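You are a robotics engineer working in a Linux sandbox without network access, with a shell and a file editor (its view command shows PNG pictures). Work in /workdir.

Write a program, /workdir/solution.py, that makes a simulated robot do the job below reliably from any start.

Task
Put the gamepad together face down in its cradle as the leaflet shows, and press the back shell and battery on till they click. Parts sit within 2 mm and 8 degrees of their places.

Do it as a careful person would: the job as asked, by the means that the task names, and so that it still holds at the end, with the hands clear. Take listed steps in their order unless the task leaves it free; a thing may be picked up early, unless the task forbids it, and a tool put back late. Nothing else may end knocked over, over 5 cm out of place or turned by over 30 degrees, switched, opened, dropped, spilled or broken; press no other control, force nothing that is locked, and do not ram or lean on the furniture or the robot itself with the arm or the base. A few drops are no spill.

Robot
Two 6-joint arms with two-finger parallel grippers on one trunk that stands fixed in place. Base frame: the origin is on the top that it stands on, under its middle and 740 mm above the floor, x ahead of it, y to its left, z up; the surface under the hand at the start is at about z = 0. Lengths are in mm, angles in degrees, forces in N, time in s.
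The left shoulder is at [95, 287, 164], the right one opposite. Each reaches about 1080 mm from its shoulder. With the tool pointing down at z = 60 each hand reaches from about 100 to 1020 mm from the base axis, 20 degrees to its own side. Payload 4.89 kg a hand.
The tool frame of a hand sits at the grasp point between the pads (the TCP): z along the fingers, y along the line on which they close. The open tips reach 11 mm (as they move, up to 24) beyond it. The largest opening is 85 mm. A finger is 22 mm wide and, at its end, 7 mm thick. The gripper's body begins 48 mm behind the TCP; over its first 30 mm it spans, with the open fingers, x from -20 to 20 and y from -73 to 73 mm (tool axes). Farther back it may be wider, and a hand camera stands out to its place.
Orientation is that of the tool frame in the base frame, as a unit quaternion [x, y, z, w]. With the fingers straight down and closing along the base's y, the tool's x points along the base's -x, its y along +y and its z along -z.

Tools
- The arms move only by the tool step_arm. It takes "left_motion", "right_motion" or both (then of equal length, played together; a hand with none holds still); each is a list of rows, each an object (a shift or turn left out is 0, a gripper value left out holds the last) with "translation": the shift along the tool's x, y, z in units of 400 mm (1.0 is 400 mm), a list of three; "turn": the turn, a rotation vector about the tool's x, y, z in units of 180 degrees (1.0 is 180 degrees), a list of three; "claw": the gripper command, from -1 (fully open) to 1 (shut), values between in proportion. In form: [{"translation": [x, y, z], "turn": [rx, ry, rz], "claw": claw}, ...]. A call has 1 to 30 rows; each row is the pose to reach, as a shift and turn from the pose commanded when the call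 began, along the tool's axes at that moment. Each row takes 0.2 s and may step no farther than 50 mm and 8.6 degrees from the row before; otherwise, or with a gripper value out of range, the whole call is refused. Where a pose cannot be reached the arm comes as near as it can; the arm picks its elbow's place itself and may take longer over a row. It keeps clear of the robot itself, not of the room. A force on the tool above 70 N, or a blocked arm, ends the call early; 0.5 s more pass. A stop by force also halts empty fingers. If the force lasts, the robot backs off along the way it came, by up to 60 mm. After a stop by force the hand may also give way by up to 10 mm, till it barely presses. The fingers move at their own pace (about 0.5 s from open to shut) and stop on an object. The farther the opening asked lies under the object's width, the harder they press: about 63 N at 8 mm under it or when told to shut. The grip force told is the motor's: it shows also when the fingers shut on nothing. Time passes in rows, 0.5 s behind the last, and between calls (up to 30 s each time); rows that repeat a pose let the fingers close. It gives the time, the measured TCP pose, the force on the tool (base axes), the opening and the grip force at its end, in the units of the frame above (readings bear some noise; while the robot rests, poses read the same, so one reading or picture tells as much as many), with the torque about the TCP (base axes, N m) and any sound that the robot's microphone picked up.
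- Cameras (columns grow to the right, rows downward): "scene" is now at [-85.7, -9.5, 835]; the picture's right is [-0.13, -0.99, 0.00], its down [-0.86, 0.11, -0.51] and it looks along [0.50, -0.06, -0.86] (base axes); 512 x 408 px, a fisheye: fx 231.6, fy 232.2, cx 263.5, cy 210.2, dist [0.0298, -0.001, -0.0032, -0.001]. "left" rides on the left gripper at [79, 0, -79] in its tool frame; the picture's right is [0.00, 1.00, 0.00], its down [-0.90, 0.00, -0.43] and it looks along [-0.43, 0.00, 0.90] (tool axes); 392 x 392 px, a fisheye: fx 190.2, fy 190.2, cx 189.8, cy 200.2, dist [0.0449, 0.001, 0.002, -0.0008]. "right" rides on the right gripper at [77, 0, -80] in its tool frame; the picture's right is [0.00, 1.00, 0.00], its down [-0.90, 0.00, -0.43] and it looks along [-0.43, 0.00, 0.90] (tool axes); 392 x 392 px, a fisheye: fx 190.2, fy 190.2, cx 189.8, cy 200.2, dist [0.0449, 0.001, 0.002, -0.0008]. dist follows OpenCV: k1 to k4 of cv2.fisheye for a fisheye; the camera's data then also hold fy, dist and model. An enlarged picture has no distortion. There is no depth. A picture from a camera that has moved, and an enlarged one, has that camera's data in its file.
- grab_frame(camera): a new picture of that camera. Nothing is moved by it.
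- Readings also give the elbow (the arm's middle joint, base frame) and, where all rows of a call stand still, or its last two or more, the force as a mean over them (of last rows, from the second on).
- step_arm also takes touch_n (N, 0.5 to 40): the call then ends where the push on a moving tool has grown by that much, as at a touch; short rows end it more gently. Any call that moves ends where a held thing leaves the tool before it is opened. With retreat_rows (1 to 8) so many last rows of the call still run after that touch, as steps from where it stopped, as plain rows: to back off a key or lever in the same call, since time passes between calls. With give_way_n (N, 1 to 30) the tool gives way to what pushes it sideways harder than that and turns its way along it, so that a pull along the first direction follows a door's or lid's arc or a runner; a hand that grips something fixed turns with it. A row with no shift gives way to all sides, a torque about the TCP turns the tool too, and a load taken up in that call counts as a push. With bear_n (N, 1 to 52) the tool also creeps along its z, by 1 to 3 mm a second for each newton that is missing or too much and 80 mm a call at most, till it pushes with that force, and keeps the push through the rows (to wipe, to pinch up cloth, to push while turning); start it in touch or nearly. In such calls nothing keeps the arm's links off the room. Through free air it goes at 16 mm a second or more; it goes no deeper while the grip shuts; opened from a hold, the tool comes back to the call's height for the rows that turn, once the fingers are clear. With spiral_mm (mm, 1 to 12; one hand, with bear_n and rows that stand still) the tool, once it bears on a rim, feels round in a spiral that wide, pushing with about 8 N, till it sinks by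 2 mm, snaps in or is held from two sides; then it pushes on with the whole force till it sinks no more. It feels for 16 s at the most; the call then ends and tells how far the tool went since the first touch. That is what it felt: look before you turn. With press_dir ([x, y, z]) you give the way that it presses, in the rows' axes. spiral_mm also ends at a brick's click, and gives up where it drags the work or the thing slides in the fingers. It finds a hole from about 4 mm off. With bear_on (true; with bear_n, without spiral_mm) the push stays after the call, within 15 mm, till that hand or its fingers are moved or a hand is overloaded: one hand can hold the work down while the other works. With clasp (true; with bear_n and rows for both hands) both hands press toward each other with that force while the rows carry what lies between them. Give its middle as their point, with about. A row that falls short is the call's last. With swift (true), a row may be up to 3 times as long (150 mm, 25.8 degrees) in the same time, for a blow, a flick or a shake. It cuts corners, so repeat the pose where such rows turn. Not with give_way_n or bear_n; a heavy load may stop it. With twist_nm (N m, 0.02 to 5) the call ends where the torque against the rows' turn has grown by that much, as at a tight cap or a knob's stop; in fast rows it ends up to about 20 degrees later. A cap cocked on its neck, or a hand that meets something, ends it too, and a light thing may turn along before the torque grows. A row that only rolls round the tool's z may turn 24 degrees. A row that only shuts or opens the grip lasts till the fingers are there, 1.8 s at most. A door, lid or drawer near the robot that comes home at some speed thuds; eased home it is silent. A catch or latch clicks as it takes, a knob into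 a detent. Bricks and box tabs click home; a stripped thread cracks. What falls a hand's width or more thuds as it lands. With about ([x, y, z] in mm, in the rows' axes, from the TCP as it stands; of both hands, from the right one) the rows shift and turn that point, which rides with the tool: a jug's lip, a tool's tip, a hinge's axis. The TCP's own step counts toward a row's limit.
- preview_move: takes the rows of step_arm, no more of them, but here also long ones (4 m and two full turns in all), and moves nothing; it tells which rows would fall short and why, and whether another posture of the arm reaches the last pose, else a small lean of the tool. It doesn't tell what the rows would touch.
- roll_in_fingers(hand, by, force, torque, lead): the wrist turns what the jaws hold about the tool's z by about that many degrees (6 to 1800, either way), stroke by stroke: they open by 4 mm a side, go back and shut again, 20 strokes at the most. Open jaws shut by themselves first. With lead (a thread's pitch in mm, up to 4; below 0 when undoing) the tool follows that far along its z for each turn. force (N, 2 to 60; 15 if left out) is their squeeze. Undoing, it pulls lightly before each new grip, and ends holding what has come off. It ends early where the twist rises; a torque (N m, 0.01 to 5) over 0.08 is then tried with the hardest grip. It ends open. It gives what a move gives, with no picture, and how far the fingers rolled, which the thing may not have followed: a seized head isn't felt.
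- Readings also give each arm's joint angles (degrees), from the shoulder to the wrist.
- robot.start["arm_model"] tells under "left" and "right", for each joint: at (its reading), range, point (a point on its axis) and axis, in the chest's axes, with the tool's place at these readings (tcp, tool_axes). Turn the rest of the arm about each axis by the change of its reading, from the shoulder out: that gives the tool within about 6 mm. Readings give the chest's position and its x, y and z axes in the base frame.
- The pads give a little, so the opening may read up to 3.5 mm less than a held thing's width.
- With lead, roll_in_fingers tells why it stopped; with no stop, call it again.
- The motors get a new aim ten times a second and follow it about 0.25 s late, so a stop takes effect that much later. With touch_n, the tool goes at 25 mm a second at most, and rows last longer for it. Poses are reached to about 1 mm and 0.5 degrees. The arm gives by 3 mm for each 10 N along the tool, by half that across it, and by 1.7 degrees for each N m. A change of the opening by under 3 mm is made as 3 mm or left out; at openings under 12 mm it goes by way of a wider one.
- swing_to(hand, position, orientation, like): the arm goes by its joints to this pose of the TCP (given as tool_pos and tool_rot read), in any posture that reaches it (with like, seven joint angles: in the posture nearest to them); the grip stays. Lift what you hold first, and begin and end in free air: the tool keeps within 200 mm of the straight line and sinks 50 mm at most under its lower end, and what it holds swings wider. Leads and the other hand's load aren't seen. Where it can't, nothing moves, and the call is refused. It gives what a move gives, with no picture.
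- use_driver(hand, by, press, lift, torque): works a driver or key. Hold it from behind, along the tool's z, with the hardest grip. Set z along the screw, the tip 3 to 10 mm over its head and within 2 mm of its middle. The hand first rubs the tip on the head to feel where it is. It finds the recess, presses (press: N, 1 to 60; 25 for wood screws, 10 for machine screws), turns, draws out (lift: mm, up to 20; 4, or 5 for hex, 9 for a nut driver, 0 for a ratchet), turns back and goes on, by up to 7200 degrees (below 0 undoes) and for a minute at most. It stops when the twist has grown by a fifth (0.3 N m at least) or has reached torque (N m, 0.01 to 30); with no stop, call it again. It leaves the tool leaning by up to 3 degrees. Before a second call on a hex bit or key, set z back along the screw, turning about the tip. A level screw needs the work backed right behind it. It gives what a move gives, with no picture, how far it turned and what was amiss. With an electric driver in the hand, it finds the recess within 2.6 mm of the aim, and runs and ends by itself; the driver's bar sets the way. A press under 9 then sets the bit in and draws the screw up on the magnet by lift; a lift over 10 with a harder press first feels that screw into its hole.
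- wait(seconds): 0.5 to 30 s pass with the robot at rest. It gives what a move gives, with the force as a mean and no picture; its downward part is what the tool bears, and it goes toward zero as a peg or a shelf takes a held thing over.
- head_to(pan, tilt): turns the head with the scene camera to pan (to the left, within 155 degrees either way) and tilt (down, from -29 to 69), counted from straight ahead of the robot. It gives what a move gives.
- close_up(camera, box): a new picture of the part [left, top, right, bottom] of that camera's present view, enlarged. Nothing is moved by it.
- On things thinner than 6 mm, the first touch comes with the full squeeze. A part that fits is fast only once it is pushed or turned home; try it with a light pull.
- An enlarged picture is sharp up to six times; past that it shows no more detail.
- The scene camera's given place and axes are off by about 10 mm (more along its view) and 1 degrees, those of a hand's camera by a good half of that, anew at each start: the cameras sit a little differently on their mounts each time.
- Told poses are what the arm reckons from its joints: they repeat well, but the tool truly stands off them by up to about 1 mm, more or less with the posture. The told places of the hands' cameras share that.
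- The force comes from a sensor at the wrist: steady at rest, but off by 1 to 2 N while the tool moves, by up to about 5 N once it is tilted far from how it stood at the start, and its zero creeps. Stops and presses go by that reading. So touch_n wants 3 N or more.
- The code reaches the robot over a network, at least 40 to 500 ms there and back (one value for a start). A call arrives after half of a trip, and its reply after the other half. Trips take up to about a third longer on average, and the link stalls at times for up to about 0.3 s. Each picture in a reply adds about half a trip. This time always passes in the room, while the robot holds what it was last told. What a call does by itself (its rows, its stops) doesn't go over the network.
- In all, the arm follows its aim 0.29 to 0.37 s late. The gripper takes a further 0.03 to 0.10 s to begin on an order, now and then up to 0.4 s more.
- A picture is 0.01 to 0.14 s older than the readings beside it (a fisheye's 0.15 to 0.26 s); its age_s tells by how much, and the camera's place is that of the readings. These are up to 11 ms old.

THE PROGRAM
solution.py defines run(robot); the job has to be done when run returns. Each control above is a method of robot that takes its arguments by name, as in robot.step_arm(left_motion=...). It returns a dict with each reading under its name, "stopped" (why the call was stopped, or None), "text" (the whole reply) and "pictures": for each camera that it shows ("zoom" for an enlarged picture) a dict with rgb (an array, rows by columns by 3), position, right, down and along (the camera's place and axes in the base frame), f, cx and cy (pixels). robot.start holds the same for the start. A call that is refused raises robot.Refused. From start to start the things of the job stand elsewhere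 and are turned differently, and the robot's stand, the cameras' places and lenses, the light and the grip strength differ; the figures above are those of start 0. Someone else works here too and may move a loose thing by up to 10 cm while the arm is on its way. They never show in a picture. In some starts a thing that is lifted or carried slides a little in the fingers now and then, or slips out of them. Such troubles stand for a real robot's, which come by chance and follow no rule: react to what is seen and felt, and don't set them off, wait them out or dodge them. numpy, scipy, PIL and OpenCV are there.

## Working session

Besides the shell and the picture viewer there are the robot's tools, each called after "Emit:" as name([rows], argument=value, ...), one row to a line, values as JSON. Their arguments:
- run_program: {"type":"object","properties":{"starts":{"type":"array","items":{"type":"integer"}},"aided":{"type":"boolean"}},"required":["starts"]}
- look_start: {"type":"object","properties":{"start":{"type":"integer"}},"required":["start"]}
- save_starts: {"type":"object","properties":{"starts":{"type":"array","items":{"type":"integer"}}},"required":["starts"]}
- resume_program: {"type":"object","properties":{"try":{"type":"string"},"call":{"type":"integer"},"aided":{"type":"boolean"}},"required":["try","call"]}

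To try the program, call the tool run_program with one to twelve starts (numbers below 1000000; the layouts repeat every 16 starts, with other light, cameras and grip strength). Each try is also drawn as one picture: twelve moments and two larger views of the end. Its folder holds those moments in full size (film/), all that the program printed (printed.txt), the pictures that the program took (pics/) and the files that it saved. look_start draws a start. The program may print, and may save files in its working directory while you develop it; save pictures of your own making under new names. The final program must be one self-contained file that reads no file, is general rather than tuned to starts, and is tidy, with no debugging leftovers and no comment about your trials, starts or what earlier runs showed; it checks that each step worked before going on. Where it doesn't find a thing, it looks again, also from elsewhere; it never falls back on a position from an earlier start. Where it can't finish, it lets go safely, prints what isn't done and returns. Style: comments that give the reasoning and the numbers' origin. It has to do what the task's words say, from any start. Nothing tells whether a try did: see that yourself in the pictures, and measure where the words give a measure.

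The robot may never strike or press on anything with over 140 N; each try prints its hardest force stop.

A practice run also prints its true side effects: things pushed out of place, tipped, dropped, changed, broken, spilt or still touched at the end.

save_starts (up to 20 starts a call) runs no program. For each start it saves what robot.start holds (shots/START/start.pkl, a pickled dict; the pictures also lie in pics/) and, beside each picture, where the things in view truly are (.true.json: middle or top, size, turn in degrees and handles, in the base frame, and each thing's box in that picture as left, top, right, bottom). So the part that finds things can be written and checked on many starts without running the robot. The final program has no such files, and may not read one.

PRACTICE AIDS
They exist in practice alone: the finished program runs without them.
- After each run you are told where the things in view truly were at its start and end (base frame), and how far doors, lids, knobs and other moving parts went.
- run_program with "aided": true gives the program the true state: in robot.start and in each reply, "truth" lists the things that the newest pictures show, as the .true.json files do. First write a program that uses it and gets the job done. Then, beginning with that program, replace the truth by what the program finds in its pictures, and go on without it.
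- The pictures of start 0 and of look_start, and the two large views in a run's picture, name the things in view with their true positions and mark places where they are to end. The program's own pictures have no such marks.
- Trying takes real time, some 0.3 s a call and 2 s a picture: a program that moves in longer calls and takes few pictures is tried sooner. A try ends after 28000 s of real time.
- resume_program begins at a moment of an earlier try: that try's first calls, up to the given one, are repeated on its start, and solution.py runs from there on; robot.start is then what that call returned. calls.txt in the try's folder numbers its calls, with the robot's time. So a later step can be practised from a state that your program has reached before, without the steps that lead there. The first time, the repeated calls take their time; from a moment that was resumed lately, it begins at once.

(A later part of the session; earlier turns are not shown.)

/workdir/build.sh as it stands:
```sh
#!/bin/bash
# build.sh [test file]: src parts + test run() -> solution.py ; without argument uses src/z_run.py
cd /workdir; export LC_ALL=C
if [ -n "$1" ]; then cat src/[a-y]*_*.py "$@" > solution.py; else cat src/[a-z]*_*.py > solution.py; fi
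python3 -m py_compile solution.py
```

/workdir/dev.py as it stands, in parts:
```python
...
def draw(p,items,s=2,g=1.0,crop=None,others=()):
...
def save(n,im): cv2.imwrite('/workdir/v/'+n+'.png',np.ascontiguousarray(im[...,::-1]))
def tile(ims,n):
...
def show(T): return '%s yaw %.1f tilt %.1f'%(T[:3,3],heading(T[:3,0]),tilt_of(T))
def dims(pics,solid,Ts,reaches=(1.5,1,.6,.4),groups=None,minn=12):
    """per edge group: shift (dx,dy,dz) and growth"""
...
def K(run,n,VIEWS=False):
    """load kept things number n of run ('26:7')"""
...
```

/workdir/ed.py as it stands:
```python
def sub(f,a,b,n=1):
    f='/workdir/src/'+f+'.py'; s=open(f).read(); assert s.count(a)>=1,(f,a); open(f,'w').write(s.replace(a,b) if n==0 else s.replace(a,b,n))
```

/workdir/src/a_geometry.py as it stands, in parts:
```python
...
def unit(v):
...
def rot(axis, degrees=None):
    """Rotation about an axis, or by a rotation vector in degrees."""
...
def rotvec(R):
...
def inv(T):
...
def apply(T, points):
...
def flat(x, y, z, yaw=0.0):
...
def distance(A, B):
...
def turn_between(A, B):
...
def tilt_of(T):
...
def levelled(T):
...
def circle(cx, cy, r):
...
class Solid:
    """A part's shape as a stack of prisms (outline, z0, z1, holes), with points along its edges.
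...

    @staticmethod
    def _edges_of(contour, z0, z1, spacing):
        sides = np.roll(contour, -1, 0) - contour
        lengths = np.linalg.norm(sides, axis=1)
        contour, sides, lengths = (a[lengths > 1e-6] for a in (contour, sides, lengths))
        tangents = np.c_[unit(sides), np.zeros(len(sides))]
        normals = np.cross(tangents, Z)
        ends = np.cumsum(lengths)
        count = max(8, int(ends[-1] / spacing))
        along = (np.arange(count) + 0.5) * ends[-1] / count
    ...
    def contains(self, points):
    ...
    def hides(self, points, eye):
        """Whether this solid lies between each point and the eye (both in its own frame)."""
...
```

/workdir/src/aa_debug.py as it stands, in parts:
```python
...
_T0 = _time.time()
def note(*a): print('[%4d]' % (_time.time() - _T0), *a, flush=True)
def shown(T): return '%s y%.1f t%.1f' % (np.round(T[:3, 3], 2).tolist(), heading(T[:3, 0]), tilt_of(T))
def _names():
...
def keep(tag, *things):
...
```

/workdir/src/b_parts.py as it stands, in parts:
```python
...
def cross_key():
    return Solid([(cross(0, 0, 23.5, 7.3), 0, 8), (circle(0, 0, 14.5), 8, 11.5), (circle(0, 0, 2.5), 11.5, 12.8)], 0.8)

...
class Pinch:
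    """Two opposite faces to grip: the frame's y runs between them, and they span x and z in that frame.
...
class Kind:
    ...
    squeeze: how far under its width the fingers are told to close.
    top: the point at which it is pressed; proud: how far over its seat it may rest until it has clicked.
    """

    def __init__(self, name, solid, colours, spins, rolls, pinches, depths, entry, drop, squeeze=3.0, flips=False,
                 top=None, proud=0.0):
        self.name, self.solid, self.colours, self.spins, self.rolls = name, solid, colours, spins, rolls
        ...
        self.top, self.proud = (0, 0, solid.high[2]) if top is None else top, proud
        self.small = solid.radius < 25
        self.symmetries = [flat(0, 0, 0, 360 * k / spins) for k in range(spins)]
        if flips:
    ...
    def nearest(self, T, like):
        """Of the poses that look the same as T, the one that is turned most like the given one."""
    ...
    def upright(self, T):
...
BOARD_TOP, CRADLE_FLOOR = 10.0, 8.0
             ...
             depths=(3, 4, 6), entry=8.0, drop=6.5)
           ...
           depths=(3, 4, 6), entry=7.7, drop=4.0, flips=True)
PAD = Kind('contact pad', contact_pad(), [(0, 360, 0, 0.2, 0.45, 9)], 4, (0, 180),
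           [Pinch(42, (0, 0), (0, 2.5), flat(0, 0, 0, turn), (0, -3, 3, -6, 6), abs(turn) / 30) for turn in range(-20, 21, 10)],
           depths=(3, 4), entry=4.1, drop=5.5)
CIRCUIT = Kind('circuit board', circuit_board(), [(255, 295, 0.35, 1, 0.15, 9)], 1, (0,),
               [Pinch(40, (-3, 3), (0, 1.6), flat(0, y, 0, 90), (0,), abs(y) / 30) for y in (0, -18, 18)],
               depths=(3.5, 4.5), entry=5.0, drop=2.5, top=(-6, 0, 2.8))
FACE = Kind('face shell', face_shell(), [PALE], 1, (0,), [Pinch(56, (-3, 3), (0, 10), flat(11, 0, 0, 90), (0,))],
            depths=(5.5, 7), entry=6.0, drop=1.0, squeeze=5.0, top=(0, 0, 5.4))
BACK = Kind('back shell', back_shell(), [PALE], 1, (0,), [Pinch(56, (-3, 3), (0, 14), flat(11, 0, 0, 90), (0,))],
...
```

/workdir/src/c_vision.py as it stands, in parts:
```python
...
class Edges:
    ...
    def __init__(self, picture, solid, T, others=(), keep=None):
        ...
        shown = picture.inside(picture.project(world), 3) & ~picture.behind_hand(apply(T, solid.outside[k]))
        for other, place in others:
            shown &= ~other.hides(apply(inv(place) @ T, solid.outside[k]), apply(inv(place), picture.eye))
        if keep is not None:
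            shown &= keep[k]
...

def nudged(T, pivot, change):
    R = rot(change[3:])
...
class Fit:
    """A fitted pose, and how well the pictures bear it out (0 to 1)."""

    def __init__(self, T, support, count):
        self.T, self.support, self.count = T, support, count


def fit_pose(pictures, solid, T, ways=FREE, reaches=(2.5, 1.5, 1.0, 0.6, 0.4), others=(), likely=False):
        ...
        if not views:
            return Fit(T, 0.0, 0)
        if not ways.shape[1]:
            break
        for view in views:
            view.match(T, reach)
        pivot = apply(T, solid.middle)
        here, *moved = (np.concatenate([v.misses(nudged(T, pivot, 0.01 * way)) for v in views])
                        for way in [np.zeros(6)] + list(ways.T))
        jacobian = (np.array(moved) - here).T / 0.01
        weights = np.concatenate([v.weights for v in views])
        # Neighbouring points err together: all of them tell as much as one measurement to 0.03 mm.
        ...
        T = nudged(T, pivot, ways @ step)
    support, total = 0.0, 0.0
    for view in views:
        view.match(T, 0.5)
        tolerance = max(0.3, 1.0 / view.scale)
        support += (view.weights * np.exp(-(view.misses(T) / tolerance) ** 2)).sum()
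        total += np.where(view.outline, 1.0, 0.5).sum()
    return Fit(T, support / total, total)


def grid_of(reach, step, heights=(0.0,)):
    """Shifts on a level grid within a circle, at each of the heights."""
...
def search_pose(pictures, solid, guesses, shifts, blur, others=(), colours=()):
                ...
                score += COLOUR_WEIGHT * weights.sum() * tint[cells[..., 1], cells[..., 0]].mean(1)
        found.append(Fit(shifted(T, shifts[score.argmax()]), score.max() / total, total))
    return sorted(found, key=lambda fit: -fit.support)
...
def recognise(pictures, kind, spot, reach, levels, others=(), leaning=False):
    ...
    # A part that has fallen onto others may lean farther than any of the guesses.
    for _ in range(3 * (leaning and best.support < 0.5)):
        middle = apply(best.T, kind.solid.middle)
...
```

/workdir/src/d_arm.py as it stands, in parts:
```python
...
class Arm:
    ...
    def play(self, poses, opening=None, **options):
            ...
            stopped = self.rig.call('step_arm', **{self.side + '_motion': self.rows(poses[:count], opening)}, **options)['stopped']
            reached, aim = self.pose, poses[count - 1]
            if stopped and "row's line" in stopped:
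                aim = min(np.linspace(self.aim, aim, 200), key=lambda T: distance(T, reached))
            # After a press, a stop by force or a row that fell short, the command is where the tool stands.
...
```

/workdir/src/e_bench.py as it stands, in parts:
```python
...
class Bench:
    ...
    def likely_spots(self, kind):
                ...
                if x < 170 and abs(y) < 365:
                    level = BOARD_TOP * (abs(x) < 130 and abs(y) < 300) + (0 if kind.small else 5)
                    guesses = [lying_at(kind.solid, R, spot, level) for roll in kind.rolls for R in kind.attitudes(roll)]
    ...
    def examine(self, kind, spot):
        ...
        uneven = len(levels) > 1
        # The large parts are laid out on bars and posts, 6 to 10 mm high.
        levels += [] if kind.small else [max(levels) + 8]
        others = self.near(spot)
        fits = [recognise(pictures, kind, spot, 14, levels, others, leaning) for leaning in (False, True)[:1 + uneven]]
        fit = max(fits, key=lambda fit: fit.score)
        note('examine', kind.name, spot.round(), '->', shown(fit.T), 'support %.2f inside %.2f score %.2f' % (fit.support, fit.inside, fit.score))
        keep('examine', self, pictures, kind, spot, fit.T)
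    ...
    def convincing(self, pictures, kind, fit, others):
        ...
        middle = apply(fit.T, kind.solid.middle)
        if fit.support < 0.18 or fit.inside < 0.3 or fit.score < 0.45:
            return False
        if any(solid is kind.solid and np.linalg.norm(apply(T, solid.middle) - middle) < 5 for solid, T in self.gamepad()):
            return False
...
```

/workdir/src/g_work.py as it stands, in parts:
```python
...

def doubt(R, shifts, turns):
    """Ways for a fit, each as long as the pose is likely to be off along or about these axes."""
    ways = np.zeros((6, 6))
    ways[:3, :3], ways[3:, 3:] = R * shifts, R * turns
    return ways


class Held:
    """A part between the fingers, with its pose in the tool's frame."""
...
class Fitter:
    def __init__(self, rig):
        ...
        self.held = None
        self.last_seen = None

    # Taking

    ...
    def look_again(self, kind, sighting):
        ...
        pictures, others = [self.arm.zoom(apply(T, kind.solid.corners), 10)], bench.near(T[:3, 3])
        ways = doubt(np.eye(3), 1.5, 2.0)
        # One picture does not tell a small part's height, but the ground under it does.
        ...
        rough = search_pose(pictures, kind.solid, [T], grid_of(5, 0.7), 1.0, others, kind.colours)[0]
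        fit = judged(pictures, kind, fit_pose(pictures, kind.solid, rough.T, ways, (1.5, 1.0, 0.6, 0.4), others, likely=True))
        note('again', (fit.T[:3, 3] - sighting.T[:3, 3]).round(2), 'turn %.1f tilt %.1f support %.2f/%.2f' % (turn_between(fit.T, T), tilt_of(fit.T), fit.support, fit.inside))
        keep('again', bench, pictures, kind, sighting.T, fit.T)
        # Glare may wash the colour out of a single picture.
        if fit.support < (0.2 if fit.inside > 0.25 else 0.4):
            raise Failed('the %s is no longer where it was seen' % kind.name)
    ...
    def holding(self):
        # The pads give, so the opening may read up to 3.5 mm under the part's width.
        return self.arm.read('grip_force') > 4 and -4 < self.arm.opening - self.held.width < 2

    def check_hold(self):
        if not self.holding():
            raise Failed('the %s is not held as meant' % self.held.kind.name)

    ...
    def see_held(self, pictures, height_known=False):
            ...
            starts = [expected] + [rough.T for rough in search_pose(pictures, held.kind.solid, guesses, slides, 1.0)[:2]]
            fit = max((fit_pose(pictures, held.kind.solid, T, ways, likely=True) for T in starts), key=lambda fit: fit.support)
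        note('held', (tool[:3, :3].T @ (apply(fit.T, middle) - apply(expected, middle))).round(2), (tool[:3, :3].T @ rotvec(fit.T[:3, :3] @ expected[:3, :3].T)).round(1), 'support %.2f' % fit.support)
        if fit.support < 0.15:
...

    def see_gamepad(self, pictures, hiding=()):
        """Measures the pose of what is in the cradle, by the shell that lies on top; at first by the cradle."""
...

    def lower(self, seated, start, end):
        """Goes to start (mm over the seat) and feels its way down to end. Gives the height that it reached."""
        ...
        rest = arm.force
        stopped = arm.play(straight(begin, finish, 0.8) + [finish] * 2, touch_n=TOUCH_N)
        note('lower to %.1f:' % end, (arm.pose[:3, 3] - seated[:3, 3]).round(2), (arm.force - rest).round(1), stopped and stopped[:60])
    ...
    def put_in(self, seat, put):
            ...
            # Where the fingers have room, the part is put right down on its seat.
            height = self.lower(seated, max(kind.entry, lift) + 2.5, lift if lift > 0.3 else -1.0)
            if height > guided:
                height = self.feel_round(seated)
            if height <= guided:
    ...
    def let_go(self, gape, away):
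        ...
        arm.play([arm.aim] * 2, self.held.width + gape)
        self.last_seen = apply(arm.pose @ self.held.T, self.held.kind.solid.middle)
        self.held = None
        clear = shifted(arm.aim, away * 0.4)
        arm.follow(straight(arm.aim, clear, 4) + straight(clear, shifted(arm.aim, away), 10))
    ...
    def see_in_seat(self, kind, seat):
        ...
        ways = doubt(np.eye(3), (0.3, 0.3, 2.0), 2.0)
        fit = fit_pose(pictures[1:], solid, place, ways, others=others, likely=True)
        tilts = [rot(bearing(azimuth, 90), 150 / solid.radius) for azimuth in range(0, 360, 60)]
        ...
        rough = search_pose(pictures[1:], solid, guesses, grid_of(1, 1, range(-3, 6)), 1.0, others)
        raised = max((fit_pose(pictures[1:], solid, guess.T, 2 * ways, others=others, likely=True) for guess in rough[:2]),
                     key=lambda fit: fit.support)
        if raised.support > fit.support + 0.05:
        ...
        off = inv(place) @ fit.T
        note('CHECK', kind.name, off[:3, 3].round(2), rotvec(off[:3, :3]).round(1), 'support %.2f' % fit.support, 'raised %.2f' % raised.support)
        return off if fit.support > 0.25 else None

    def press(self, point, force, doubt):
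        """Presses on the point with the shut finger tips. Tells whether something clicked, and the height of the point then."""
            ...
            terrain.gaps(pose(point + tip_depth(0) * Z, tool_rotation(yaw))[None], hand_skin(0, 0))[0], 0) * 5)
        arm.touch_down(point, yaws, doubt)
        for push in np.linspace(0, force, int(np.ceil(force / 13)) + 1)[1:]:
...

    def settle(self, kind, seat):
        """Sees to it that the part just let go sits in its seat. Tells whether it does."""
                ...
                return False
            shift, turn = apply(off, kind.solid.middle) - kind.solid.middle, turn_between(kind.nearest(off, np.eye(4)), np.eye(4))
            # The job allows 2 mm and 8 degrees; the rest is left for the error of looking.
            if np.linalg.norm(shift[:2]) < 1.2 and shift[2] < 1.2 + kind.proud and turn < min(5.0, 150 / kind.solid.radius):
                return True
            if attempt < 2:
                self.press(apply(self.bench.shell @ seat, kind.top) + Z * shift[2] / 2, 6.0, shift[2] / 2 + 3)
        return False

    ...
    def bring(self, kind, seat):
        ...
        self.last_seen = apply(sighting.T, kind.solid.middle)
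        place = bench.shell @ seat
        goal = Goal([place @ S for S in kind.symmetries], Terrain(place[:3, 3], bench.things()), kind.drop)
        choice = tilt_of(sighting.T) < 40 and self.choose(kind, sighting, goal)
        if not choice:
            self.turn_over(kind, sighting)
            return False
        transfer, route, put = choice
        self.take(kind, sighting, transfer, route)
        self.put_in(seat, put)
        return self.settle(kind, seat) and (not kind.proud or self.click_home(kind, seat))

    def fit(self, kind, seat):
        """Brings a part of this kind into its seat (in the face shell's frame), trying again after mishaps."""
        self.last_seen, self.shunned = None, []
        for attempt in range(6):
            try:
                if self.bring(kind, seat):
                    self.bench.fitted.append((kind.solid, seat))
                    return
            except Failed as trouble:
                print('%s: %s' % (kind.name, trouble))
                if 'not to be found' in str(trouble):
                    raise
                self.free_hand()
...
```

View /workdir/v/a.png

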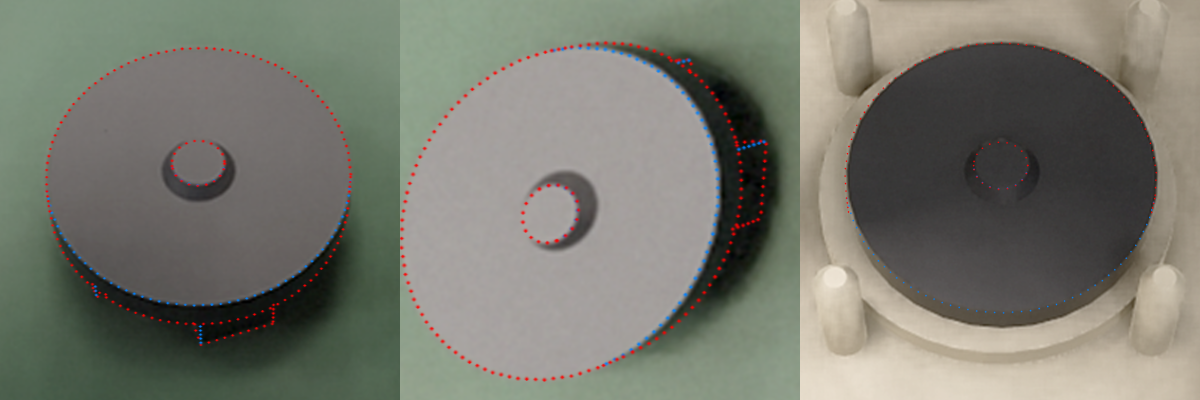

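```bash
cd /workdir && python3 - <<'EOF'
from ed import sub
sub('aa_debug',"def note(*a): print('[%4d]' % (_time.time() - _T0), *a, flush=True)",
"""def note(*a):
    with open('log.txt', 'a') as f: print('[%4d]' % (_time.time() - _T0), *a, file=f)""")
sub('b_parts',"(circle(0, 0, 2.5), 11.5, 12.8)]","(circle(0, 0, 2.5), 12.6, 12.9)]")
sub('c_vision',"""        for other, place in others:
            shown &= ~other.hides(apply(inv(place) @ T, solid.outside[k]), apply(inv(place), picture.eye))
""","""        # What the solid merely rests on does not hide its lower edge.
        raised = apply(T, solid.outside[k] + 1.2 * unit(eye - solid.outside[k]))
        for other, place in others:
            shown &= ~other.hides(apply(inv(place), raised), apply(inv(place), picture.eye))
""")
sub('c_vision','''    """A fitted pose, and how well the pictures bear it out (0 to 1)."""

    def __init__(self, T, support, count):
        self.T, self.support, self.count = T, support, count
''','''    """A fitted pose. share: how much of its edges the pictures show; support: the same, weighted by their strength."""

    def __init__(self, T, support, share=0.0):
        self.T, self.support, self.share = T, support, share
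''')
sub('c_vision',"return Fit(T, 0.0, 0)","return Fit(T, 0.0)")
sub('c_vision',"""    support, total = 0.0, 0.0
    for view in views:
        view.match(T, 0.5)
        tolerance = max(0.3, 1.0 / view.scale)
        support += (view.weights * np.exp(-(view.misses(T) / tolerance) ** 2)).sum()
        total += np.where(view.outline, 1.0, 0.5).sum()
    return Fit(T, support / total, total)
""","""    for view in views:
        view.match(T, 0.5)
    close = np.concatenate([np.exp(-(v.misses(T) / max(0.3, 1.0 / v.scale)) ** 2) for v in views])
    weights = np.concatenate([v.weights for v in views])
    total = sum(np.where(v.outline, 1.0, 0.5).sum() for v in views)
    return Fit(T, weights @ close / total, np.mean(close * (weights > 0)))
""")
sub('c_vision',"score.max() / total, total))","score.max() / total))")
# move doubt() to the vision part
sub('g_work','''def doubt(R, shifts, turns):
    """Ways for a fit, each as long as the pose is likely to be off along or about these axes."""
    ways = np.zeros((6, 6))
    ways[:3, :3], ways[3:, 3:] = R * shifts, R * turns
    return ways


''','')
sub('c_vision','''def nudged(T, pivot, change):''','''def doubt(shifts, turns, R=np.eye(3)):
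    """Ways for a fit, each as long as the pose is likely to be off along or about the axes R."""
    ways = np.zeros((6, 6))
    ways[:3, :3], ways[3:, 3:] = R * shifts, R * turns
    return ways


def nudged(T, pivot, change):''')
import re
s=open('src/g_work.py').read()
s=s.replace('doubt(np.eye(3), ','doubt(')
s=re.sub(r'doubt\(tool\[:3, :3\], (\([^)]*\)), (\([^)]*\))\)',r'doubt(\1, \2, tool[:3, :3])',s)
s=s.replace('def press(self, point, force, doubt):','def press(self, point, force, leeway):').replace('arm.touch_down(point, yaws, doubt)','arm.touch_down(point, yaws, leeway)')
open('src/g_work.py','w').write(s)
s=open('src/d_arm.py').read().replace('doubt','leeway'); open('src/d_arm.py','w').write(s)
# stands
sub('b_parts',"top=None, proud=0.0):","top=None, proud=0.0, stand=0.0):")
sub('b_parts',"        self.small = solid.radius < 25\n","        self.stand, self.small = stand, solid.radius < 25\n")
sub('b_parts',"""until it has clicked.
""","""until it has clicked.
    stand: the height of the bars or the post on which it is laid out.
""")
sub('b_parts',"depths=(3, 4), entry=4.1, drop=5.5)","depths=(3, 4), entry=4.1, drop=5.5, squeeze=4.0, stand=9.0)")
sub('b_parts',"top=(-6, 0, 2.8))","top=(-6, 0, 2.8), stand=10.0)")
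sub('b_parts',"top=(0, 0, 5.4))","top=(0, 0, 5.4), stand=6.0)")
sub('b_parts',"[(0, 360, 0, 0.2, 0.45, 9)], 4, (0, 180)","[(0, 360, 0, 0.2, 0.3, 9)], 4, (0, 180)")
sub('e_bench',"level = BOARD_TOP * (abs(x) < 130 and abs(y) < 300) + (0 if kind.small else 5)","level = BOARD_TOP * (abs(x) < 130 and abs(y) < 300) + 0.7 * kind.stand")
sub('e_bench',"""        # The large parts are laid out on bars and posts, 6 to 10 mm high.
        levels += [] if kind.small else [max(levels) + 8]
""","""        levels += [BOARD_TOP + kind.stand] * (kind.stand > 0)
""")
sub('e_bench',"""        fits = [recognise(pictures, kind, spot, 14, levels, others, leaning) for leaning in (False, True)[:1 + uneven]]
        fit = max(fits, key=lambda fit: fit.score)
""","""        fit = recognise(pictures, kind, spot, 14, levels, others)
        if fit.share < 0.55 and (uneven or fit.inside > 0.4):
            fit = max(fit, recognise(pictures, kind, spot, 14, levels, others, leaning=True), key=lambda fit: fit.score)
""")
sub('c_vision',"leaning and best.support < 0.5","leaning and best.share < 0.55")
sub('e_bench',"""        if fit.support < 0.18 or fit.inside < 0.3 or fit.score < 0.45:
            return False
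""","""        # The arm's error differs from view to view, so each picture may shift the part a little.
        share = np.mean([fit_pose([picture], kind.solid, fit.T, doubt(0.5, 0.5), (1.0, 0.6, 0.4), others, likely=True).share
                         for picture in pictures])
        core = apply(fit.T, (kind.solid.middle + kind.solid.points) / 2)
        sunk = np.any([core[:, 2] < -2] + [solid.contains(apply(inv(T), core)) for solid, T in others], 0).mean()
        note('  share %.2f sunk %.2f' % (share, sunk))
        if share < 0.42 or fit.inside < 0.4 or sunk > 0.5:
            return False
""")
sub('g_work',"return self.arm.read('grip_force') > 4 and","return self.arm.read('grip_force') > 1.2 and")
sub('g_work',"""            raise Failed('the %s is not held as meant'""","""            note('hold', self.arm.opening, self.arm.read('grip_force'))
            raise Failed('the %s is not held as meant'""")
sub('d_arm',"""            reached, aim = self.pose, poses[count - 1]
""","""            reached, aim = self.pose, poses[count - 1]
            if stopped and 'as was asked' not in stopped: note('STOP', stopped[:150], shown(reached))
""")
sub('g_work',"""                print('%s: %s' % (kind.name, trouble))
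""","""                print('%s: %s' % (kind.name, trouble))
                note('TROUBLE', trouble)
""")
EOF
cat > t22.py <<'EOF'
from dev import *
def turn(pics,T):
    out=[]
    arms=CROSS.solid.points[:,2]<7.5
    for yaw in range(-45,45,3):
        U=T@flat(0,0,0,yaw); v=Edges(pics[0],CROSS.solid,U,keep=arms)
        if len(v)<3: out.append((0,yaw)); continue
        v.match(U,.5); out.append(((v.weights*np.exp(-(v.misses(U)/.35)**2)).sum(),yaw))
    return out
for r,n in [('26:7',50),('26:7',57),('26:0',40),('26:9',45),('26:10',47)]:
    f,pics,seat,tool=K(r,n); T=tool@f.held.T
    fit=fit_pose(pics[1:],CROSS.solid,T,doubt((1,.5,.2),(1,2,1),tool[:3,:3]),likely=True)
    o=sorted(turn(pics[1:],fit.T))[::-1]; print(r,n,[(round(a,1),b) for a,b in o[:6]])
for r,n in [('26:7',58),('26:9',46)]:
  f,pics,kind,seat=K(r,n); place=f.bench.shell@seat; others=f.bench.gamepad()
  fit=fit_pose(pics[1:],CROSS.solid,place,doubt((.3,.3,2),2),others=others,likely=True); print(rotvec(fit.T[:3,:3]),fit.T[:3,3]-place[:3,3],fit.support,fit.share)
EOF
python3 t22.py
```

```text
26:7 50 [(np.float64(7.5), 21), (np.float64(6.7), -39), (np.float64(6.6), 33), (np.float64(6.5), 18), (np.float64(6.3), 30), (np.float64(6.1), -36)]
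26:7 57 [(np.float64(10.5), 0), (np.float64(9.9), -3), (np.float64(7.7), 3), (np.float64(6.2), 6), (np.float64(6.2), 33), (np.float64(6.0), 30)]
26:0 40 [(np.float64(9.8), 0), (np.float64(6.6), -33), (np.float64(5.5), 33), (np.float64(5.5), 3), (np.float64(5.4), 36), (np.float64(5.4), -30)]
26:9 45 [(np.float64(10.9), 0), (np.float64(7.1), 24), (np.float64(7.1), -3), (np.float64(6.9), 30), (np.float64(6.9), 27), (np.float64(6.3), 21)]
26:10 47 [(np.float64(12.4), 0), (np.float64(10.3), 3), (np.float64(8.7), -3), (np.float64(5.8), -6), (np.float64(5.6), 33), (np.float64(5.6), -24)]
[-5.62  0.14 -0.72] [-0.17 -0.34  0.13] 0.5333771062221565 0.6478910599401974
[-5.66  0.3  -0.06] [ 0.09 -0.36  0.19] 0.5228838984827908 0.6435336437247405
```

```bash
cd /workdir && cat > t23.py <<'EOF'
from dev import *
def crop(p,T,g,items=[],mm=20,others=()):
    c=p.project(apply(T,CROSS.solid.middle)); h=int(mm*p.px_per_mm(T[:3,3])); im=draw(p,items,2,g,others=others)[::-1,::-1]
    im=cv2.getRectSubPix(np.ascontiguousarray(im),(4*h,4*h),tuple(map(float,2*c)))
    return cv2.resize(im,(400,400))[::-1,::-1]
f,pics,kind,seat=K('26:7',58); place=f.bench.shell@seat; others=f.bench.gamepad()
fit=fit_pose(pics[1:],CROSS.solid,place,doubt((.3,.3,2),2),others=others,likely=True)
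fit2=fit_pose(pics[1:],CROSS.solid,place,doubt((.3,.3,2),2),(1,.6,.4),others=others,likely=True); print(fit2.share,rotvec(fit2.T[:3,:3]))
save('a',tile([crop(pics[1],place,1.3,[(CROSS.solid,T)],others=o) for T,o in ((place,others),(place,()),(fit.T,others))],3))
EOF
python3 t23.py
```

```text
0.9175132466337668 [ 0.12  0.02 -0.28]
```

View /workdir/v/a.png

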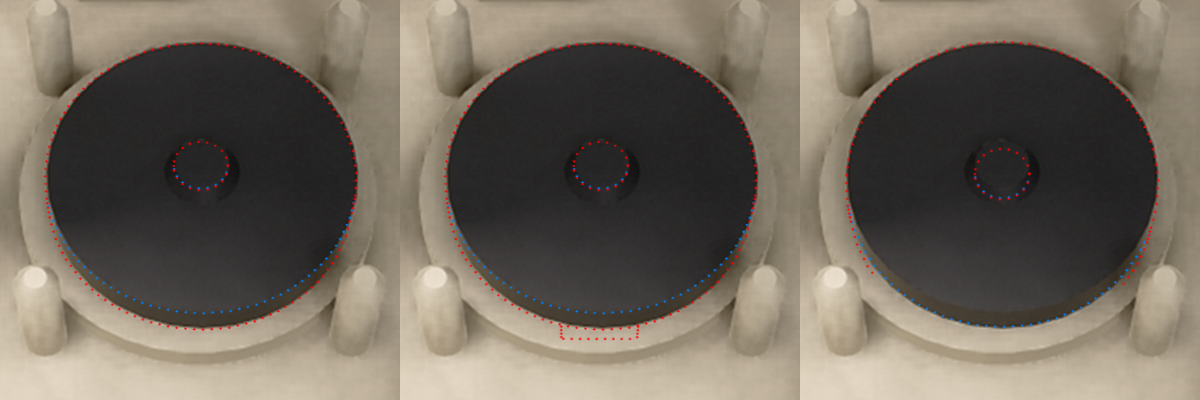

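```bash
cd /workdir && python3 - <<'EOF'
from ed import sub
sub('c_vision','''def grid_of(reach''','''def refit(pictures, solid, T, ways, others=()):
    """Fits a pose that is likely near T. The narrow search keeps faint edges from being drawn to strong neighbours."""
    return max((fit_pose(pictures, solid, T, ways, reaches, others, likely=True)
                for reaches in ((1.0, 0.7, 0.5, 0.4), (2.5, 1.5, 1.0, 0.6, 0.4))), key=lambda fit: fit.support)


def grid_of(reach''')
sub('e_bench',"""        share = np.mean([fit_pose([picture], kind.solid, fit.T, doubt(0.5, 0.5), (1.0, 0.6, 0.4), others, likely=True).share
                         for picture in pictures])""","""        share = np.mean([refit([picture], kind.solid, fit.T, doubt(0.3, 0.3), others).share for picture in pictures])""")
sub('g_work',"fit_pose(pictures, kind.solid, rough.T, ways, (1.5, 1.0, 0.6, 0.4), others, likely=True))","refit(pictures, kind.solid, rough.T, ways, others))")
sub('g_work',"fit = fit_pose(pictures, held.kind.solid, expected, doubt((1.0, 0.5, 0.2), (1.0, 2.0, 1.0), tool[:3, :3]), likely=True)",
"fit = refit(pictures, held.kind.solid, expected, doubt((1.0, 0.5, 0.2), (1.0, 2.0, 1.0), tool[:3, :3]))")
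sub('g_work',"fit_pose(pictures, held.kind.solid, T, ways, likely=True)","refit(pictures, held.kind.solid, T, ways)")
sub('g_work',"fit = fit_pose(pictures, solid, T, doubt(1.0, (0.3, 0.3, 0.5)), (2.0, 1.4, 1.0, 0.6, 0.4), others, likely=True)","fit = refit(pictures, solid, T, doubt(1.0, (0.3, 0.3, 0.5)), others)")
sub('g_work',"fit = fit_pose(pictures[1:], solid, place, ways, others=others, likely=True)","fit = refit(pictures[1:], solid, place, ways, others)")
sub('g_work',"""        raised = max((fit_pose(pictures[1:], solid, guess.T, 2 * ways, others=others, likely=True) for guess in rough[:2]),
                     key=lambda fit: fit.support)""","""        raised = max((refit(pictures[1:], solid, guess.T, 2 * ways, others) for guess in rough[:2]), key=lambda fit: fit.support)""")
sub('g_work',"'support %.2f' % fit.support, 'raised","'support %.2f share %.2f' % (fit.support, fit.share), 'raised")
sub('g_work',"'support %.2f' % fit.support)","'support %.2f share %.2f' % (fit.support, fit.share))",0)
sub('g_work',"support %.2f/%.2f' % (turn_between(fit.T, T), tilt_of(fit.T), fit.support, fit.inside))","support %.2f share %.2f in %.2f' % (turn_between(fit.T, T), tilt_of(fit.T), fit.support, fit.share, fit.inside))")
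sub('g_work',"if fit.support < (0.2 if fit.inside > 0.25 else 0.4):","if fit.share < (0.33 if fit.inside > 0.25 else 0.55):")
sub('g_work',"T, ways = levelled(T), doubt(3.0, (0, 0, 4.0))","T, ways = levelled(T), doubt(3.0, (0, 0, 4.0 * (kind is not CROSS)))")
# the cross key's turn
sub('g_work','''    def see_gamepad(self''','''    def see_arms(self):
        """Measures how the held cross key is turned: on the table its arms lay in the shadow of its disc."""
        arm, solid = self.arm, CROSS.solid
        picture = arm.zoom(apply(arm.pose @ self.held.T, solid.corners), 6)
        keep('arms', self, picture, arm.pose)
        T, scores = self.see_held([picture]), {}
        for turn in np.arange(-45, 45, 1.5):
            turned = T @ flat(0, 0, 0, turn)
            edges = Edges(picture, solid, turned, keep=solid.points[:, 2] < 7.5)
            if len(edges) >= 3:
                edges.match(turned, 0.5)
                scores[turn] = edges.weights @ (np.exp(-(edges.misses(turned) / 0.35) ** 2) - 0.3)
        turn = max(scores, key=scores.get, default=0.0)
        note('arms', turn, [(float(t), round(float(scores[t]), 1)) for t in sorted(scores, key=scores.get)[::-1][:8]])
        self.held.T = self.held.T @ flat(0, 0, 0, turn)

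    def see_gamepad(self''')
sub('g_work',"""        self.last_seen = apply(arm.pose @ self.held.T, self.held.kind.solid.middle)
        self.held = None
""","""        self.left_at = arm.pose @ self.held.T
        self.last_seen = apply(self.left_at, self.held.kind.solid.middle)
        self.held = None
""")
sub('g_work',"""        self.last_seen = None

""","""        self.last_seen, self.left_at, self.shunned = None, None, []

""")
sub('g_work',"self.last_seen, self.shunned = None, []","self.last_seen, self.left_at, self.shunned = None, None, []")
sub('g_work',"""            height = self.lower(seated, max(kind.entry, lift) + 2.5, lift if lift > 0.3 else -1.0)
            if height > guided:
""","""            end = lift if lift > 0.3 else -1.0
            height = self.lower(seated, max(kind.entry, lift) + 2.5, end)
            if guided < height < kind.entry - 0.4:
                # It stands in the mouth of its hole, whose slope takes it in under a little more force.
                height = self.lower(seated, height, end, 2 * TOUCH_N)
            if height > guided:
""")
sub('g_work',"def lower(self, seated, start, end):","def lower(self, seated, start, end, touch=TOUCH_N):")
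sub('g_work',"[finish] * 2, touch_n=TOUCH_N)","[finish] * 2, touch_n=touch)")
sub('g_work','''    def settle(self, kind, seat):''','''    @staticmethod
    def sits(kind, off):
        """Whether a part that is so far off its seat is in it. The job allows 2 mm and 8 degrees; looking errs a little."""
        shift = apply(off, kind.solid.middle) - kind.solid.middle
        # The cross key's turn does not show, but it only gets down to its seat when turned right.
        turn = tilt_of(off) if kind is CROSS else turn_between(kind.nearest(off, np.eye(4)), np.eye(4))
        return np.linalg.norm(shift[:2]) < 1.4 and -2.5 < shift[2] < 1.3 + kind.proud and turn < min(6.0, 150 / kind.solid.radius)

    def settle(self, kind, seat):''')
sub('g_work',"""            shift, turn = apply(off, kind.solid.middle) - kind.solid.middle, turn_between(kind.nearest(off, np.eye(4)), np.eye(4))
            # The job allows 2 mm and 8 degrees; the rest is left for the error of looking.
            if np.linalg.norm(shift[:2]) < 1.2 and shift[2] < 1.2 + kind.proud and turn < min(5.0, 150 / kind.solid.radius):
                return True
            if attempt < 2:
                self.press(apply(self.bench.shell @ seat, kind.top) + Z * shift[2] / 2, 6.0, shift[2] / 2 + 3)
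""","""            if self.sits(kind, off):
                return True
            if attempt < 2:
                rise = max(apply(off, kind.top)[2] - kind.top[2], 0)
                self.press(apply(self.bench.shell @ seat, kind.top) + Z * rise / 2, 6.0, rise / 2 + 3)
""")
s=open('src/g_work.py').read()
a=s.index("        place = bench.shell @ seat\n        goal = Goal("); b=s.index("    def fit(self, kind, seat):")
s=s[:a]+'''        place = bench.shell @ seat
        if not self.sits(kind, inv(place) @ sighting.T):
            if kind is CROSS and self.left_at is not None and distance(self.left_at, sighting.T) < 4 and tilt_of(sighting.T) < 10:
                sighting.T = pose(sighting.T[:3, 3], levelled(self.left_at)[:3, :3])
            goal = Goal([place @ S for S in kind.symmetries], Terrain(place[:3, 3], bench.things()), kind.drop)
            choice = tilt_of(sighting.T) < 40 and self.choose(kind, sighting, goal)
            if not choice:
                self.turn_over(kind, sighting)
                return False
            transfer, route, put = choice
            self.take(kind, sighting, transfer, route)
            if kind is CROSS:
                self.see_arms()
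                if not goal.options(Grasp(inv(self.held.T), self.held.width, 0.0)):
                    raise Failed('as the cross key is turned, the fingers would meet the pins round its seat')
            self.put_in(seat, put)
            if not self.settle(kind, seat):
                return False
        return not kind.proud or self.click_home(kind, seat)

'''+s[b:]
open('src/g_work.py','w').write(s)
EOF
cat > t_run.py <<'EOF'


STEPS = [(FACE, flat(0, 0, 0)),
         (BUTTONS['green'], flat(6, 60.5, -2.6)), (BUTTONS['white'], flat(18, 0, -2.6)),
         (BUTTONS['orange'], flat(18.5, 48, -2.6)), (BUTTONS['blue'], flat(6, 35.5, -2.6)), (BUTTONS['pink'], flat(-6.5, 48, -2.6)),
         (STRIP, flat(-3, 0, -2.5)), (CROSS, flat(6, -48, -2.6)),
         (MOTOR, flat(-26.3, 52.8, 2.5)), (MOTOR, flat(-26.3, -52.8, 2.5)), (KEY, flat(37, 39.75, 2.5)), (KEY, flat(37, -39.75, 2.5)),
         (PAD, flat(6, 48, 10.4)), (PAD, flat(6, -48, 10.4)), (CIRCUIT, flat(8, 0, 15)),
         (BACK, flat(0, 0, 10.2)), (BATTERY, flat(12, 0, 24.2))]


def run(robot):
    import resource, traceback
    np.set_printoptions(suppress=True, precision=2)
    rig = Rig(robot)
    rig.left.park()
    fitter = Fitter(rig)
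    try:
        for kind, seat in STEPS:
            note('=====', kind.name, 't', rig.reading['t'])
            fitter.fit(kind, seat)
        rig.right.travel(pose((300, -200, 250), tool_rotation(0)), 85)
        print('DONE')
    except Failed as e:
        print('FAILED', e)
    note('END', rig.reading['t'], resource.getrusage(0)[:3])
EOF
./build.sh t_run.py; python3 - <<'EOF'
import sys; sys.path.insert(0,'/workdir')
from dev import *
for n in (71,72): 
  try:
    b,pics,kind,spot,T=K('26:0',n)
  except Exception as e: print(n,e); continue
  if kind is PAD:
    b.look_round=lambda *a: pics; note=print
    import dev; dev.note=print; dev.keep=lambda *a:None
    t=time.time(); s=b.examine(kind,spot); print(time.time()-t, s and len(s.clutter))
EOF
```

```text
examine contact pad [ 227. -150.   12.] -> [227.66, -145.08, 22.33] y180.0 t178.9 support 0.45 inside 0.93 score 0.81
  share 0.67 sunk 0.00
3.633591890335083 1397
examine contact pad [ 227. -210.   12.] -> [228.03, -210.27, 22.07] y-89.7 t178.7 support 0.45 inside 0.92 score 0.82
  share 0.69 sunk 0.00
0.9724888801574707 939
```

```bash
cd /workdir && cat > t23.py <<'EOF'
from dev import *
def crop(p,T,g,items=[],mm=27,others=()):
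    c=p.project(apply(T,PAD.solid.middle)); h=int(mm*p.px_per_mm(T[:3,3])); im=draw(p,items,3,g,others=others)[::-1,::-1]
    im=cv2.getRectSubPix(np.ascontiguousarray(im),(6*h,6*h),tuple(map(float,3*c)))
    return cv2.resize(im,(480,480))[::-1,::-1]
b,pics,kind,spot,T=K('26:0',72)
f=fit_pose(pics,PAD.solid,flat(228,-210,19),reaches=(1,.6,.4)); print(show(f.T),f.support,f.share)
dims(pics,PAD.solid,f.T,(1,.6,.4),minn=5)
save('a',tile([crop(p,f.T,1,[(PAD.solid,f.T)]) for p in pics],3))
EOF
python3 t23.py; python3 -c "
import json,glob
for f in glob.glob('/workdir/shots/0/pics/*.true.json'):
    for t in json.load(open(f)) if isinstance(json.load(open(f)),list) else json.load(open(f)).values():
        if 'pad' in str(t) and 'contact' in str(t): print(str(t)[:300])
" | head -2
```

```text
[ 228.04 -210.24   19.66] yaw 0.1 tilt 1.2 0.40563739255343173 0.5645953555934254
 T c-0,-0 z2.5 s42x42 -> -0.1 -0.2 -0.2 g0.08 s0.3
 B c-0,-0 z0.0 s42x42 -> 0.1 -0.0 -0.4 g-0.13 s0.4
 T c-0,12 z4.3 s10x10 -> -0.0 0.1 0.3 g0.03 s0.2
 T c-0,-12 z4.3 s10x10 -> -0.0 0.2 -0.1 g0.02 s0.2
[{'name': 'gamepad face shell', 'centre': [390.0, 195.0, 26.0], 'size': [152.0, 78.0, 20.0], 'yaw': -90.0, 'tilt': 0, 'foot_top_z': [16.0, 36.0], 'box': [183, 206, 220, 228]}, {'name': 'cross key', 'centre': [113.0, -76.0, 6.0], 'size': [29.0, 29.0, 13.0], 'yaw': -121.0, 'tilt': 0, 'foot_top_z': [0.
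[{'name': 'gamepad face shell', 'centre': [390.0, 195.0, 26.0], 'size': [152.0, 78.0, 20.0], 'yaw': -90.0, 'tilt': 0, 'foot_top_z': [16.0, 36.0], 'box': [279, 64, 347, 115]}, {'name': 'cross key', 'centre': [113.0, -76.0, 6.0], 'size': [29.0, 29.0, 13.0], 'yaw': -121.0, 'tilt': 0, 'foot_top_z': [0.0
```

View /workdir/v/a.png

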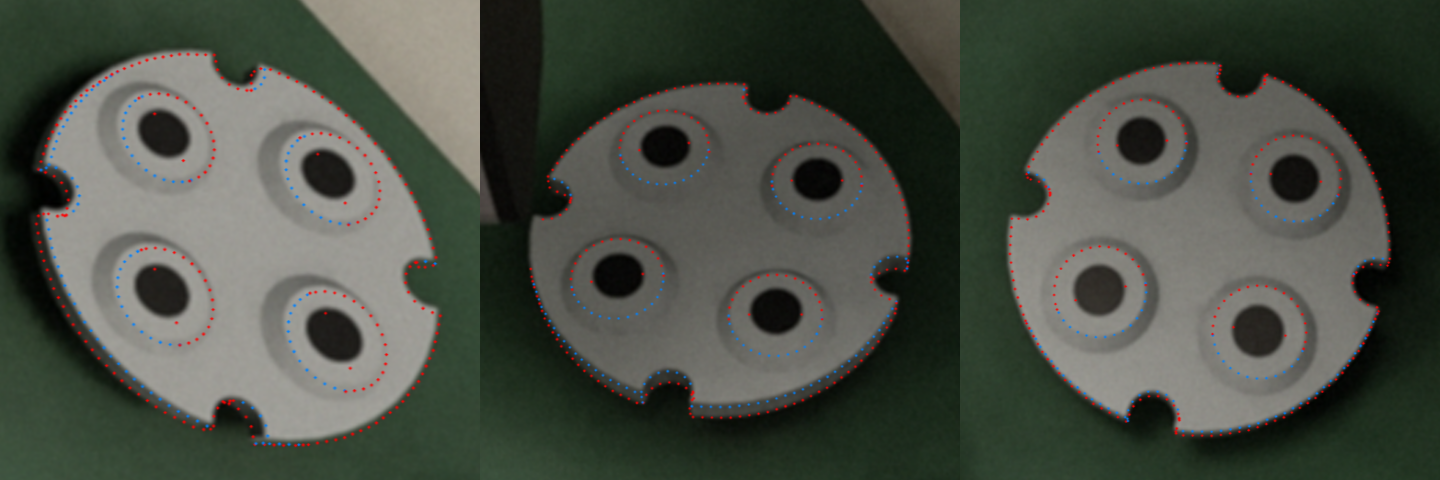

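```bash
cd /workdir && python3 - <<'EOF'
from ed import sub
sub('b_parts',"""    domes = [(circle(dx, dy, r), z0, z1) for dx, dy in ((12.5, 0), (-12.5, 0), (0, 12.5), (0, -12.5))
             for r, z0, z1 in ((5, 2.5, 4.3), (2.8, 4.3, 4.5))]
    return Solid([(outline, 0, 2.5)] + domes, 1.0, 0.25)""","""    # Of the four domes, only the black pills on top have clear edges.
    pills = [(circle(dx, dy, 2.8), 4.2, 4.7) for dx, dy in ((12.5, 0), (-12.5, 0), (0, 12.5), (0, -12.5))]
    return Solid([(outline, 0, 2.6)] + pills, 0.8, 0.25)""")
EOF
cat > t23.py <<'EOF'
from dev import *
for n in (71,72):
  b,pics,kind,spot,T=K('26:0',n)
  for T0 in (flat(*T[:2,3].round(),19),):
    f=recognise(pics,PAD,spot,14,[10,19]); print(show(f.T),f.support,f.share,f.score)
    dims(pics,PAD.solid,f.T,(1,.6,.4),minn=5)
    g=judged(pics,PAD,fit_pose(pics,PAD.solid,f.T@pose((0,0,2.6),rot(X,180)),reaches=(1,.6,.4))); print(show(g.T),g.support,g.share,g.score)
EOF
python3 t23.py;  python3 -c "
import json,glob
for t in json.load(open(glob.glob('/workdir/shots/0/pics/*scene.true.json')[0])):
        if any(w in t['name'] for w in ('pad','back','circuit','batt')) and 'button' not in t['name']: print(t['name'],t['size'],t['foot_top_z'])
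"
```

```text
[ 227.63 -145.21   19.66] yaw 90.0 tilt 0.9 0.4493036092605754 0.5510254610462693 0.8129071574682565
 B c-0,-0 z0.0 s42x42 -> 0.1 -0.0 -0.9 g-0.31 s0.3
 B c12,0 z4.2 s6x6 -> -0.0 -0.1 0.2 g-0.14 s0.6
 T c-13,0 z4.7 s6x6 -> 0.0 -0.1 -0.4 g-0.10 s0.5
 T c-0,12 z4.7 s6x6 -> -0.0 -0.1 -0.2 g-0.10 s0.5
 T c-0,-12 z4.7 s6x6 -> 0.0 -0.1 -0.2 g-0.08 s0.5
[ 227.66 -145.1    22.33] yaw 90.0 tilt 178.9 0.4464250213973768 0.5563272715078431 0.8098277877524954
[ 228.03 -210.35   19.51] yaw 90.2 tilt 0.9 0.45942769946793743 0.5583846124990204 0.8263801383558658
 T c-0,-0 z2.6 s42x42 -> -0.2 0.2 -0.3 g0.11 s0.3
 B c-0,-0 z0.0 s42x42 -> 0.1 -0.0 -0.5 g-0.18 s0.4
 T c12,0 z4.7 s6x6 -> -0.3 0.3 -0.5 g-0.10 s0.4
 B c12,0 z4.2 s6x6 -> -0.4 0.3 -0.3 g-0.18 s0.6
 T c-13,0 z4.7 s6x6 -> -0.3 0.3 -0.8 g-0.11 s0.4
 B c-13,0 z4.2 s6x6 -> -0.3 0.3 -0.3 g-0.10 s0.6
 T c-0,12 z4.7 s6x6 -> -0.3 0.3 -0.7 g-0.10 s0.4
 B c-0,12 z4.2 s6x6 -> -0.3 0.3 -0.4 g-0.18 s0.6
 T c-0,-12 z4.7 s6x6 -> -0.4 0.3 -0.6 g-0.10 s0.4
 B c-0,-12 z4.2 s6x6 -> -0.4 0.3 -0.3 g-0.15 s0.6
[ 228.04 -210.27   22.12] yaw 90.3 tilt 178.9 0.4508506465528769 0.5502038155691201 0.8177188744242669Traceback (most recent call last):
  File "<string>", line 4, in <module>
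    if any(w in t['name'] for w in ('pad','back','circuit','batt')) and 'button' not in t['name']: print(t['name'],t['size'],t['foot_top_z'])
       ~~~^^^^^^^^^^^^^^^^^^^^^^^^^^^^^^^^^^^^^^^^^^^^^^^^^^^^^^^^^
  File "<string>", line 4, in <genexpr>
    if any(w in t['name'] for w in ('pad','back','circuit','batt')) and 'button' not in t['name']: print(t['name'],t['size'],t['foot_top_z'])
                ~^^^^^^^^
TypeError: string indices must be integers, not 'str'
```

```bash
cd /workdir && python3 - <<'EOF'
from ed import sub
sub('b_parts',"""    # Of the four domes, only the black pills on top have clear edges.
    pills = [(circle(dx, dy, 2.8), 4.2, 4.7) for dx, dy in ((12.5, 0), (-12.5, 0), (0, 12.5), (0, -12.5))]
    return Solid([(outline, 0, 2.6)] + pills, 0.8, 0.25)""","""    # Of the four domes, only the black pills on top have clear edges.
    return Solid([(outline, 0, 2.9)] + [(circle(x, y, 2.7), 4.2, 4.7) for x, y in ROUND_OF_FOUR], 0.8, 0.25)""")
sub('b_parts',"""def shell_outline(""","""ROUND_OF_FOUR = np.array([(12.5, 0), (-12.5, 0), (0, 12.5), (0, -12.5)])    # the coloured buttons, and a pad's domes


def shell_outline(""")
sub('b_parts',"for dx, dy in ((12.5, 0), (-12.5, 0), (0, 12.5), (0, -12.5))]","for dx, dy in ROUND_OF_FOUR]")
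sub('b_parts',"4, (0, 180),\n           [Pinch(42, (0, 0), (0, 2.5)","4, (0,),\n           [Pinch(42, (0, 0), (0, 2.9)")
sub('e_bench',"""        T = kind.upright(fit.T)
""","""        T = kind.upright(fit.T)
        if kind is PAD and not shows_pills(pictures, T):
            T = T @ pose((0, 0, 2.9), rot(X, 180))
""")
sub('c_vision','''def judged(''','''def shows_pills(pictures, T):
    """Whether a contact pad lies right way up: its outline is the same either way, but its black pills are on top."""
    spots = apply(T, np.c_[np.vstack([ROUND_OF_FOUR, 0.3 * ROUND_OF_FOUR]), np.repeat([4.5, 2.9], 4)])
    shades = np.array([sample(picture.rgb, picture.project(spots)[None]).mean(2)[0] for picture in pictures])
    return np.median(shades[:, :4] / (shades[:, 4:] + 1)) < 0.75


def judged(''')
sub('g_work',"(80, -80, 90, -90, 100, -100, 110, -110)","(80, -80, 90, -90, 70, -70, 100, -100, 110, -110)")
EOF
cat > t23.py <<'EOF'
from dev import *
for n in (71,72):
  b,pics,kind,spot,T=K('26:0',n)
  f=recognise(pics,PAD,spot,14,[10,19]); print(show(f.T),f.support,f.share,f.score,shows_pills(pics,f.T),shows_pills(pics,f.T@flat(0,0,0,45)))
EOF
python3 t23.py; grep -o "'name': '[a-z -]*\(pad\|shell\|board\|battery\)', 'centre[^}]*foot_top_z': \[[0-9., ]*\]" <(python3 -c "
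import json,glob
print(json.load(open(glob.glob('/workdir/shots/0/pics/*scene.true.json')[0])))") | cut -c1-200; ./build.sh t_run.py
```

```text
[ 227.69 -145.17   19.52] yaw 90.1 tilt 0.6 0.491144213604794 0.5912374261773033 0.8547851222708849 True False
[ 228.01 -210.35   19.31] yaw 90.2 tilt 0.5 0.4718444386843793 0.5759533815816356 0.8382112555664814 True False
'name': 'gamepad face shell', 'centre': [390.0, 195.0, 26.0], 'size': [152.0, 78.0, 20.0], 'yaw': -90.0, 'tilt': 0, 'foot_top_z': [16.0, 36.0]
'name': 'rubber contact pad', 'centre': [228.0, -145.0, 21.0], 'size': [41.0, 41.0, 5.0], 'yaw': -90.0, 'tilt': 0, 'foot_top_z': [19.0, 24.0]
'name': 'rubber contact pad', 'centre': [228.0, -210.0, 21.0], 'size': [41.0, 41.0, 5.0], 'yaw': -90.0, 'tilt': 0, 'foot_top_z': [19.0, 24.0]
'name': 'gamepad circuit board', 'centre': [300.0, -210.0, 23.0], 'size': [132.0, 40.0, 5.0], 'yaw': -90.0, 'tilt': 0, 'foot_top_z': [20.0, 25.0]
'name': 'gamepad back shell', 'centre': [395.0, -210.0, 19.0], 'size': [152.0, 78.0, 18.0], 'yaw': -90.0, 'tilt': 0, 'foot_top_z': [10.0, 28.0]
'name': 'clip-on battery', 'centre': [431.0, -19.0, 17.0], 'size': [56.0, 32.0, 14.0], 'yaw': -115.0, 'tilt': 0, 'foot_top_z': [10.0, 24.0]
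```

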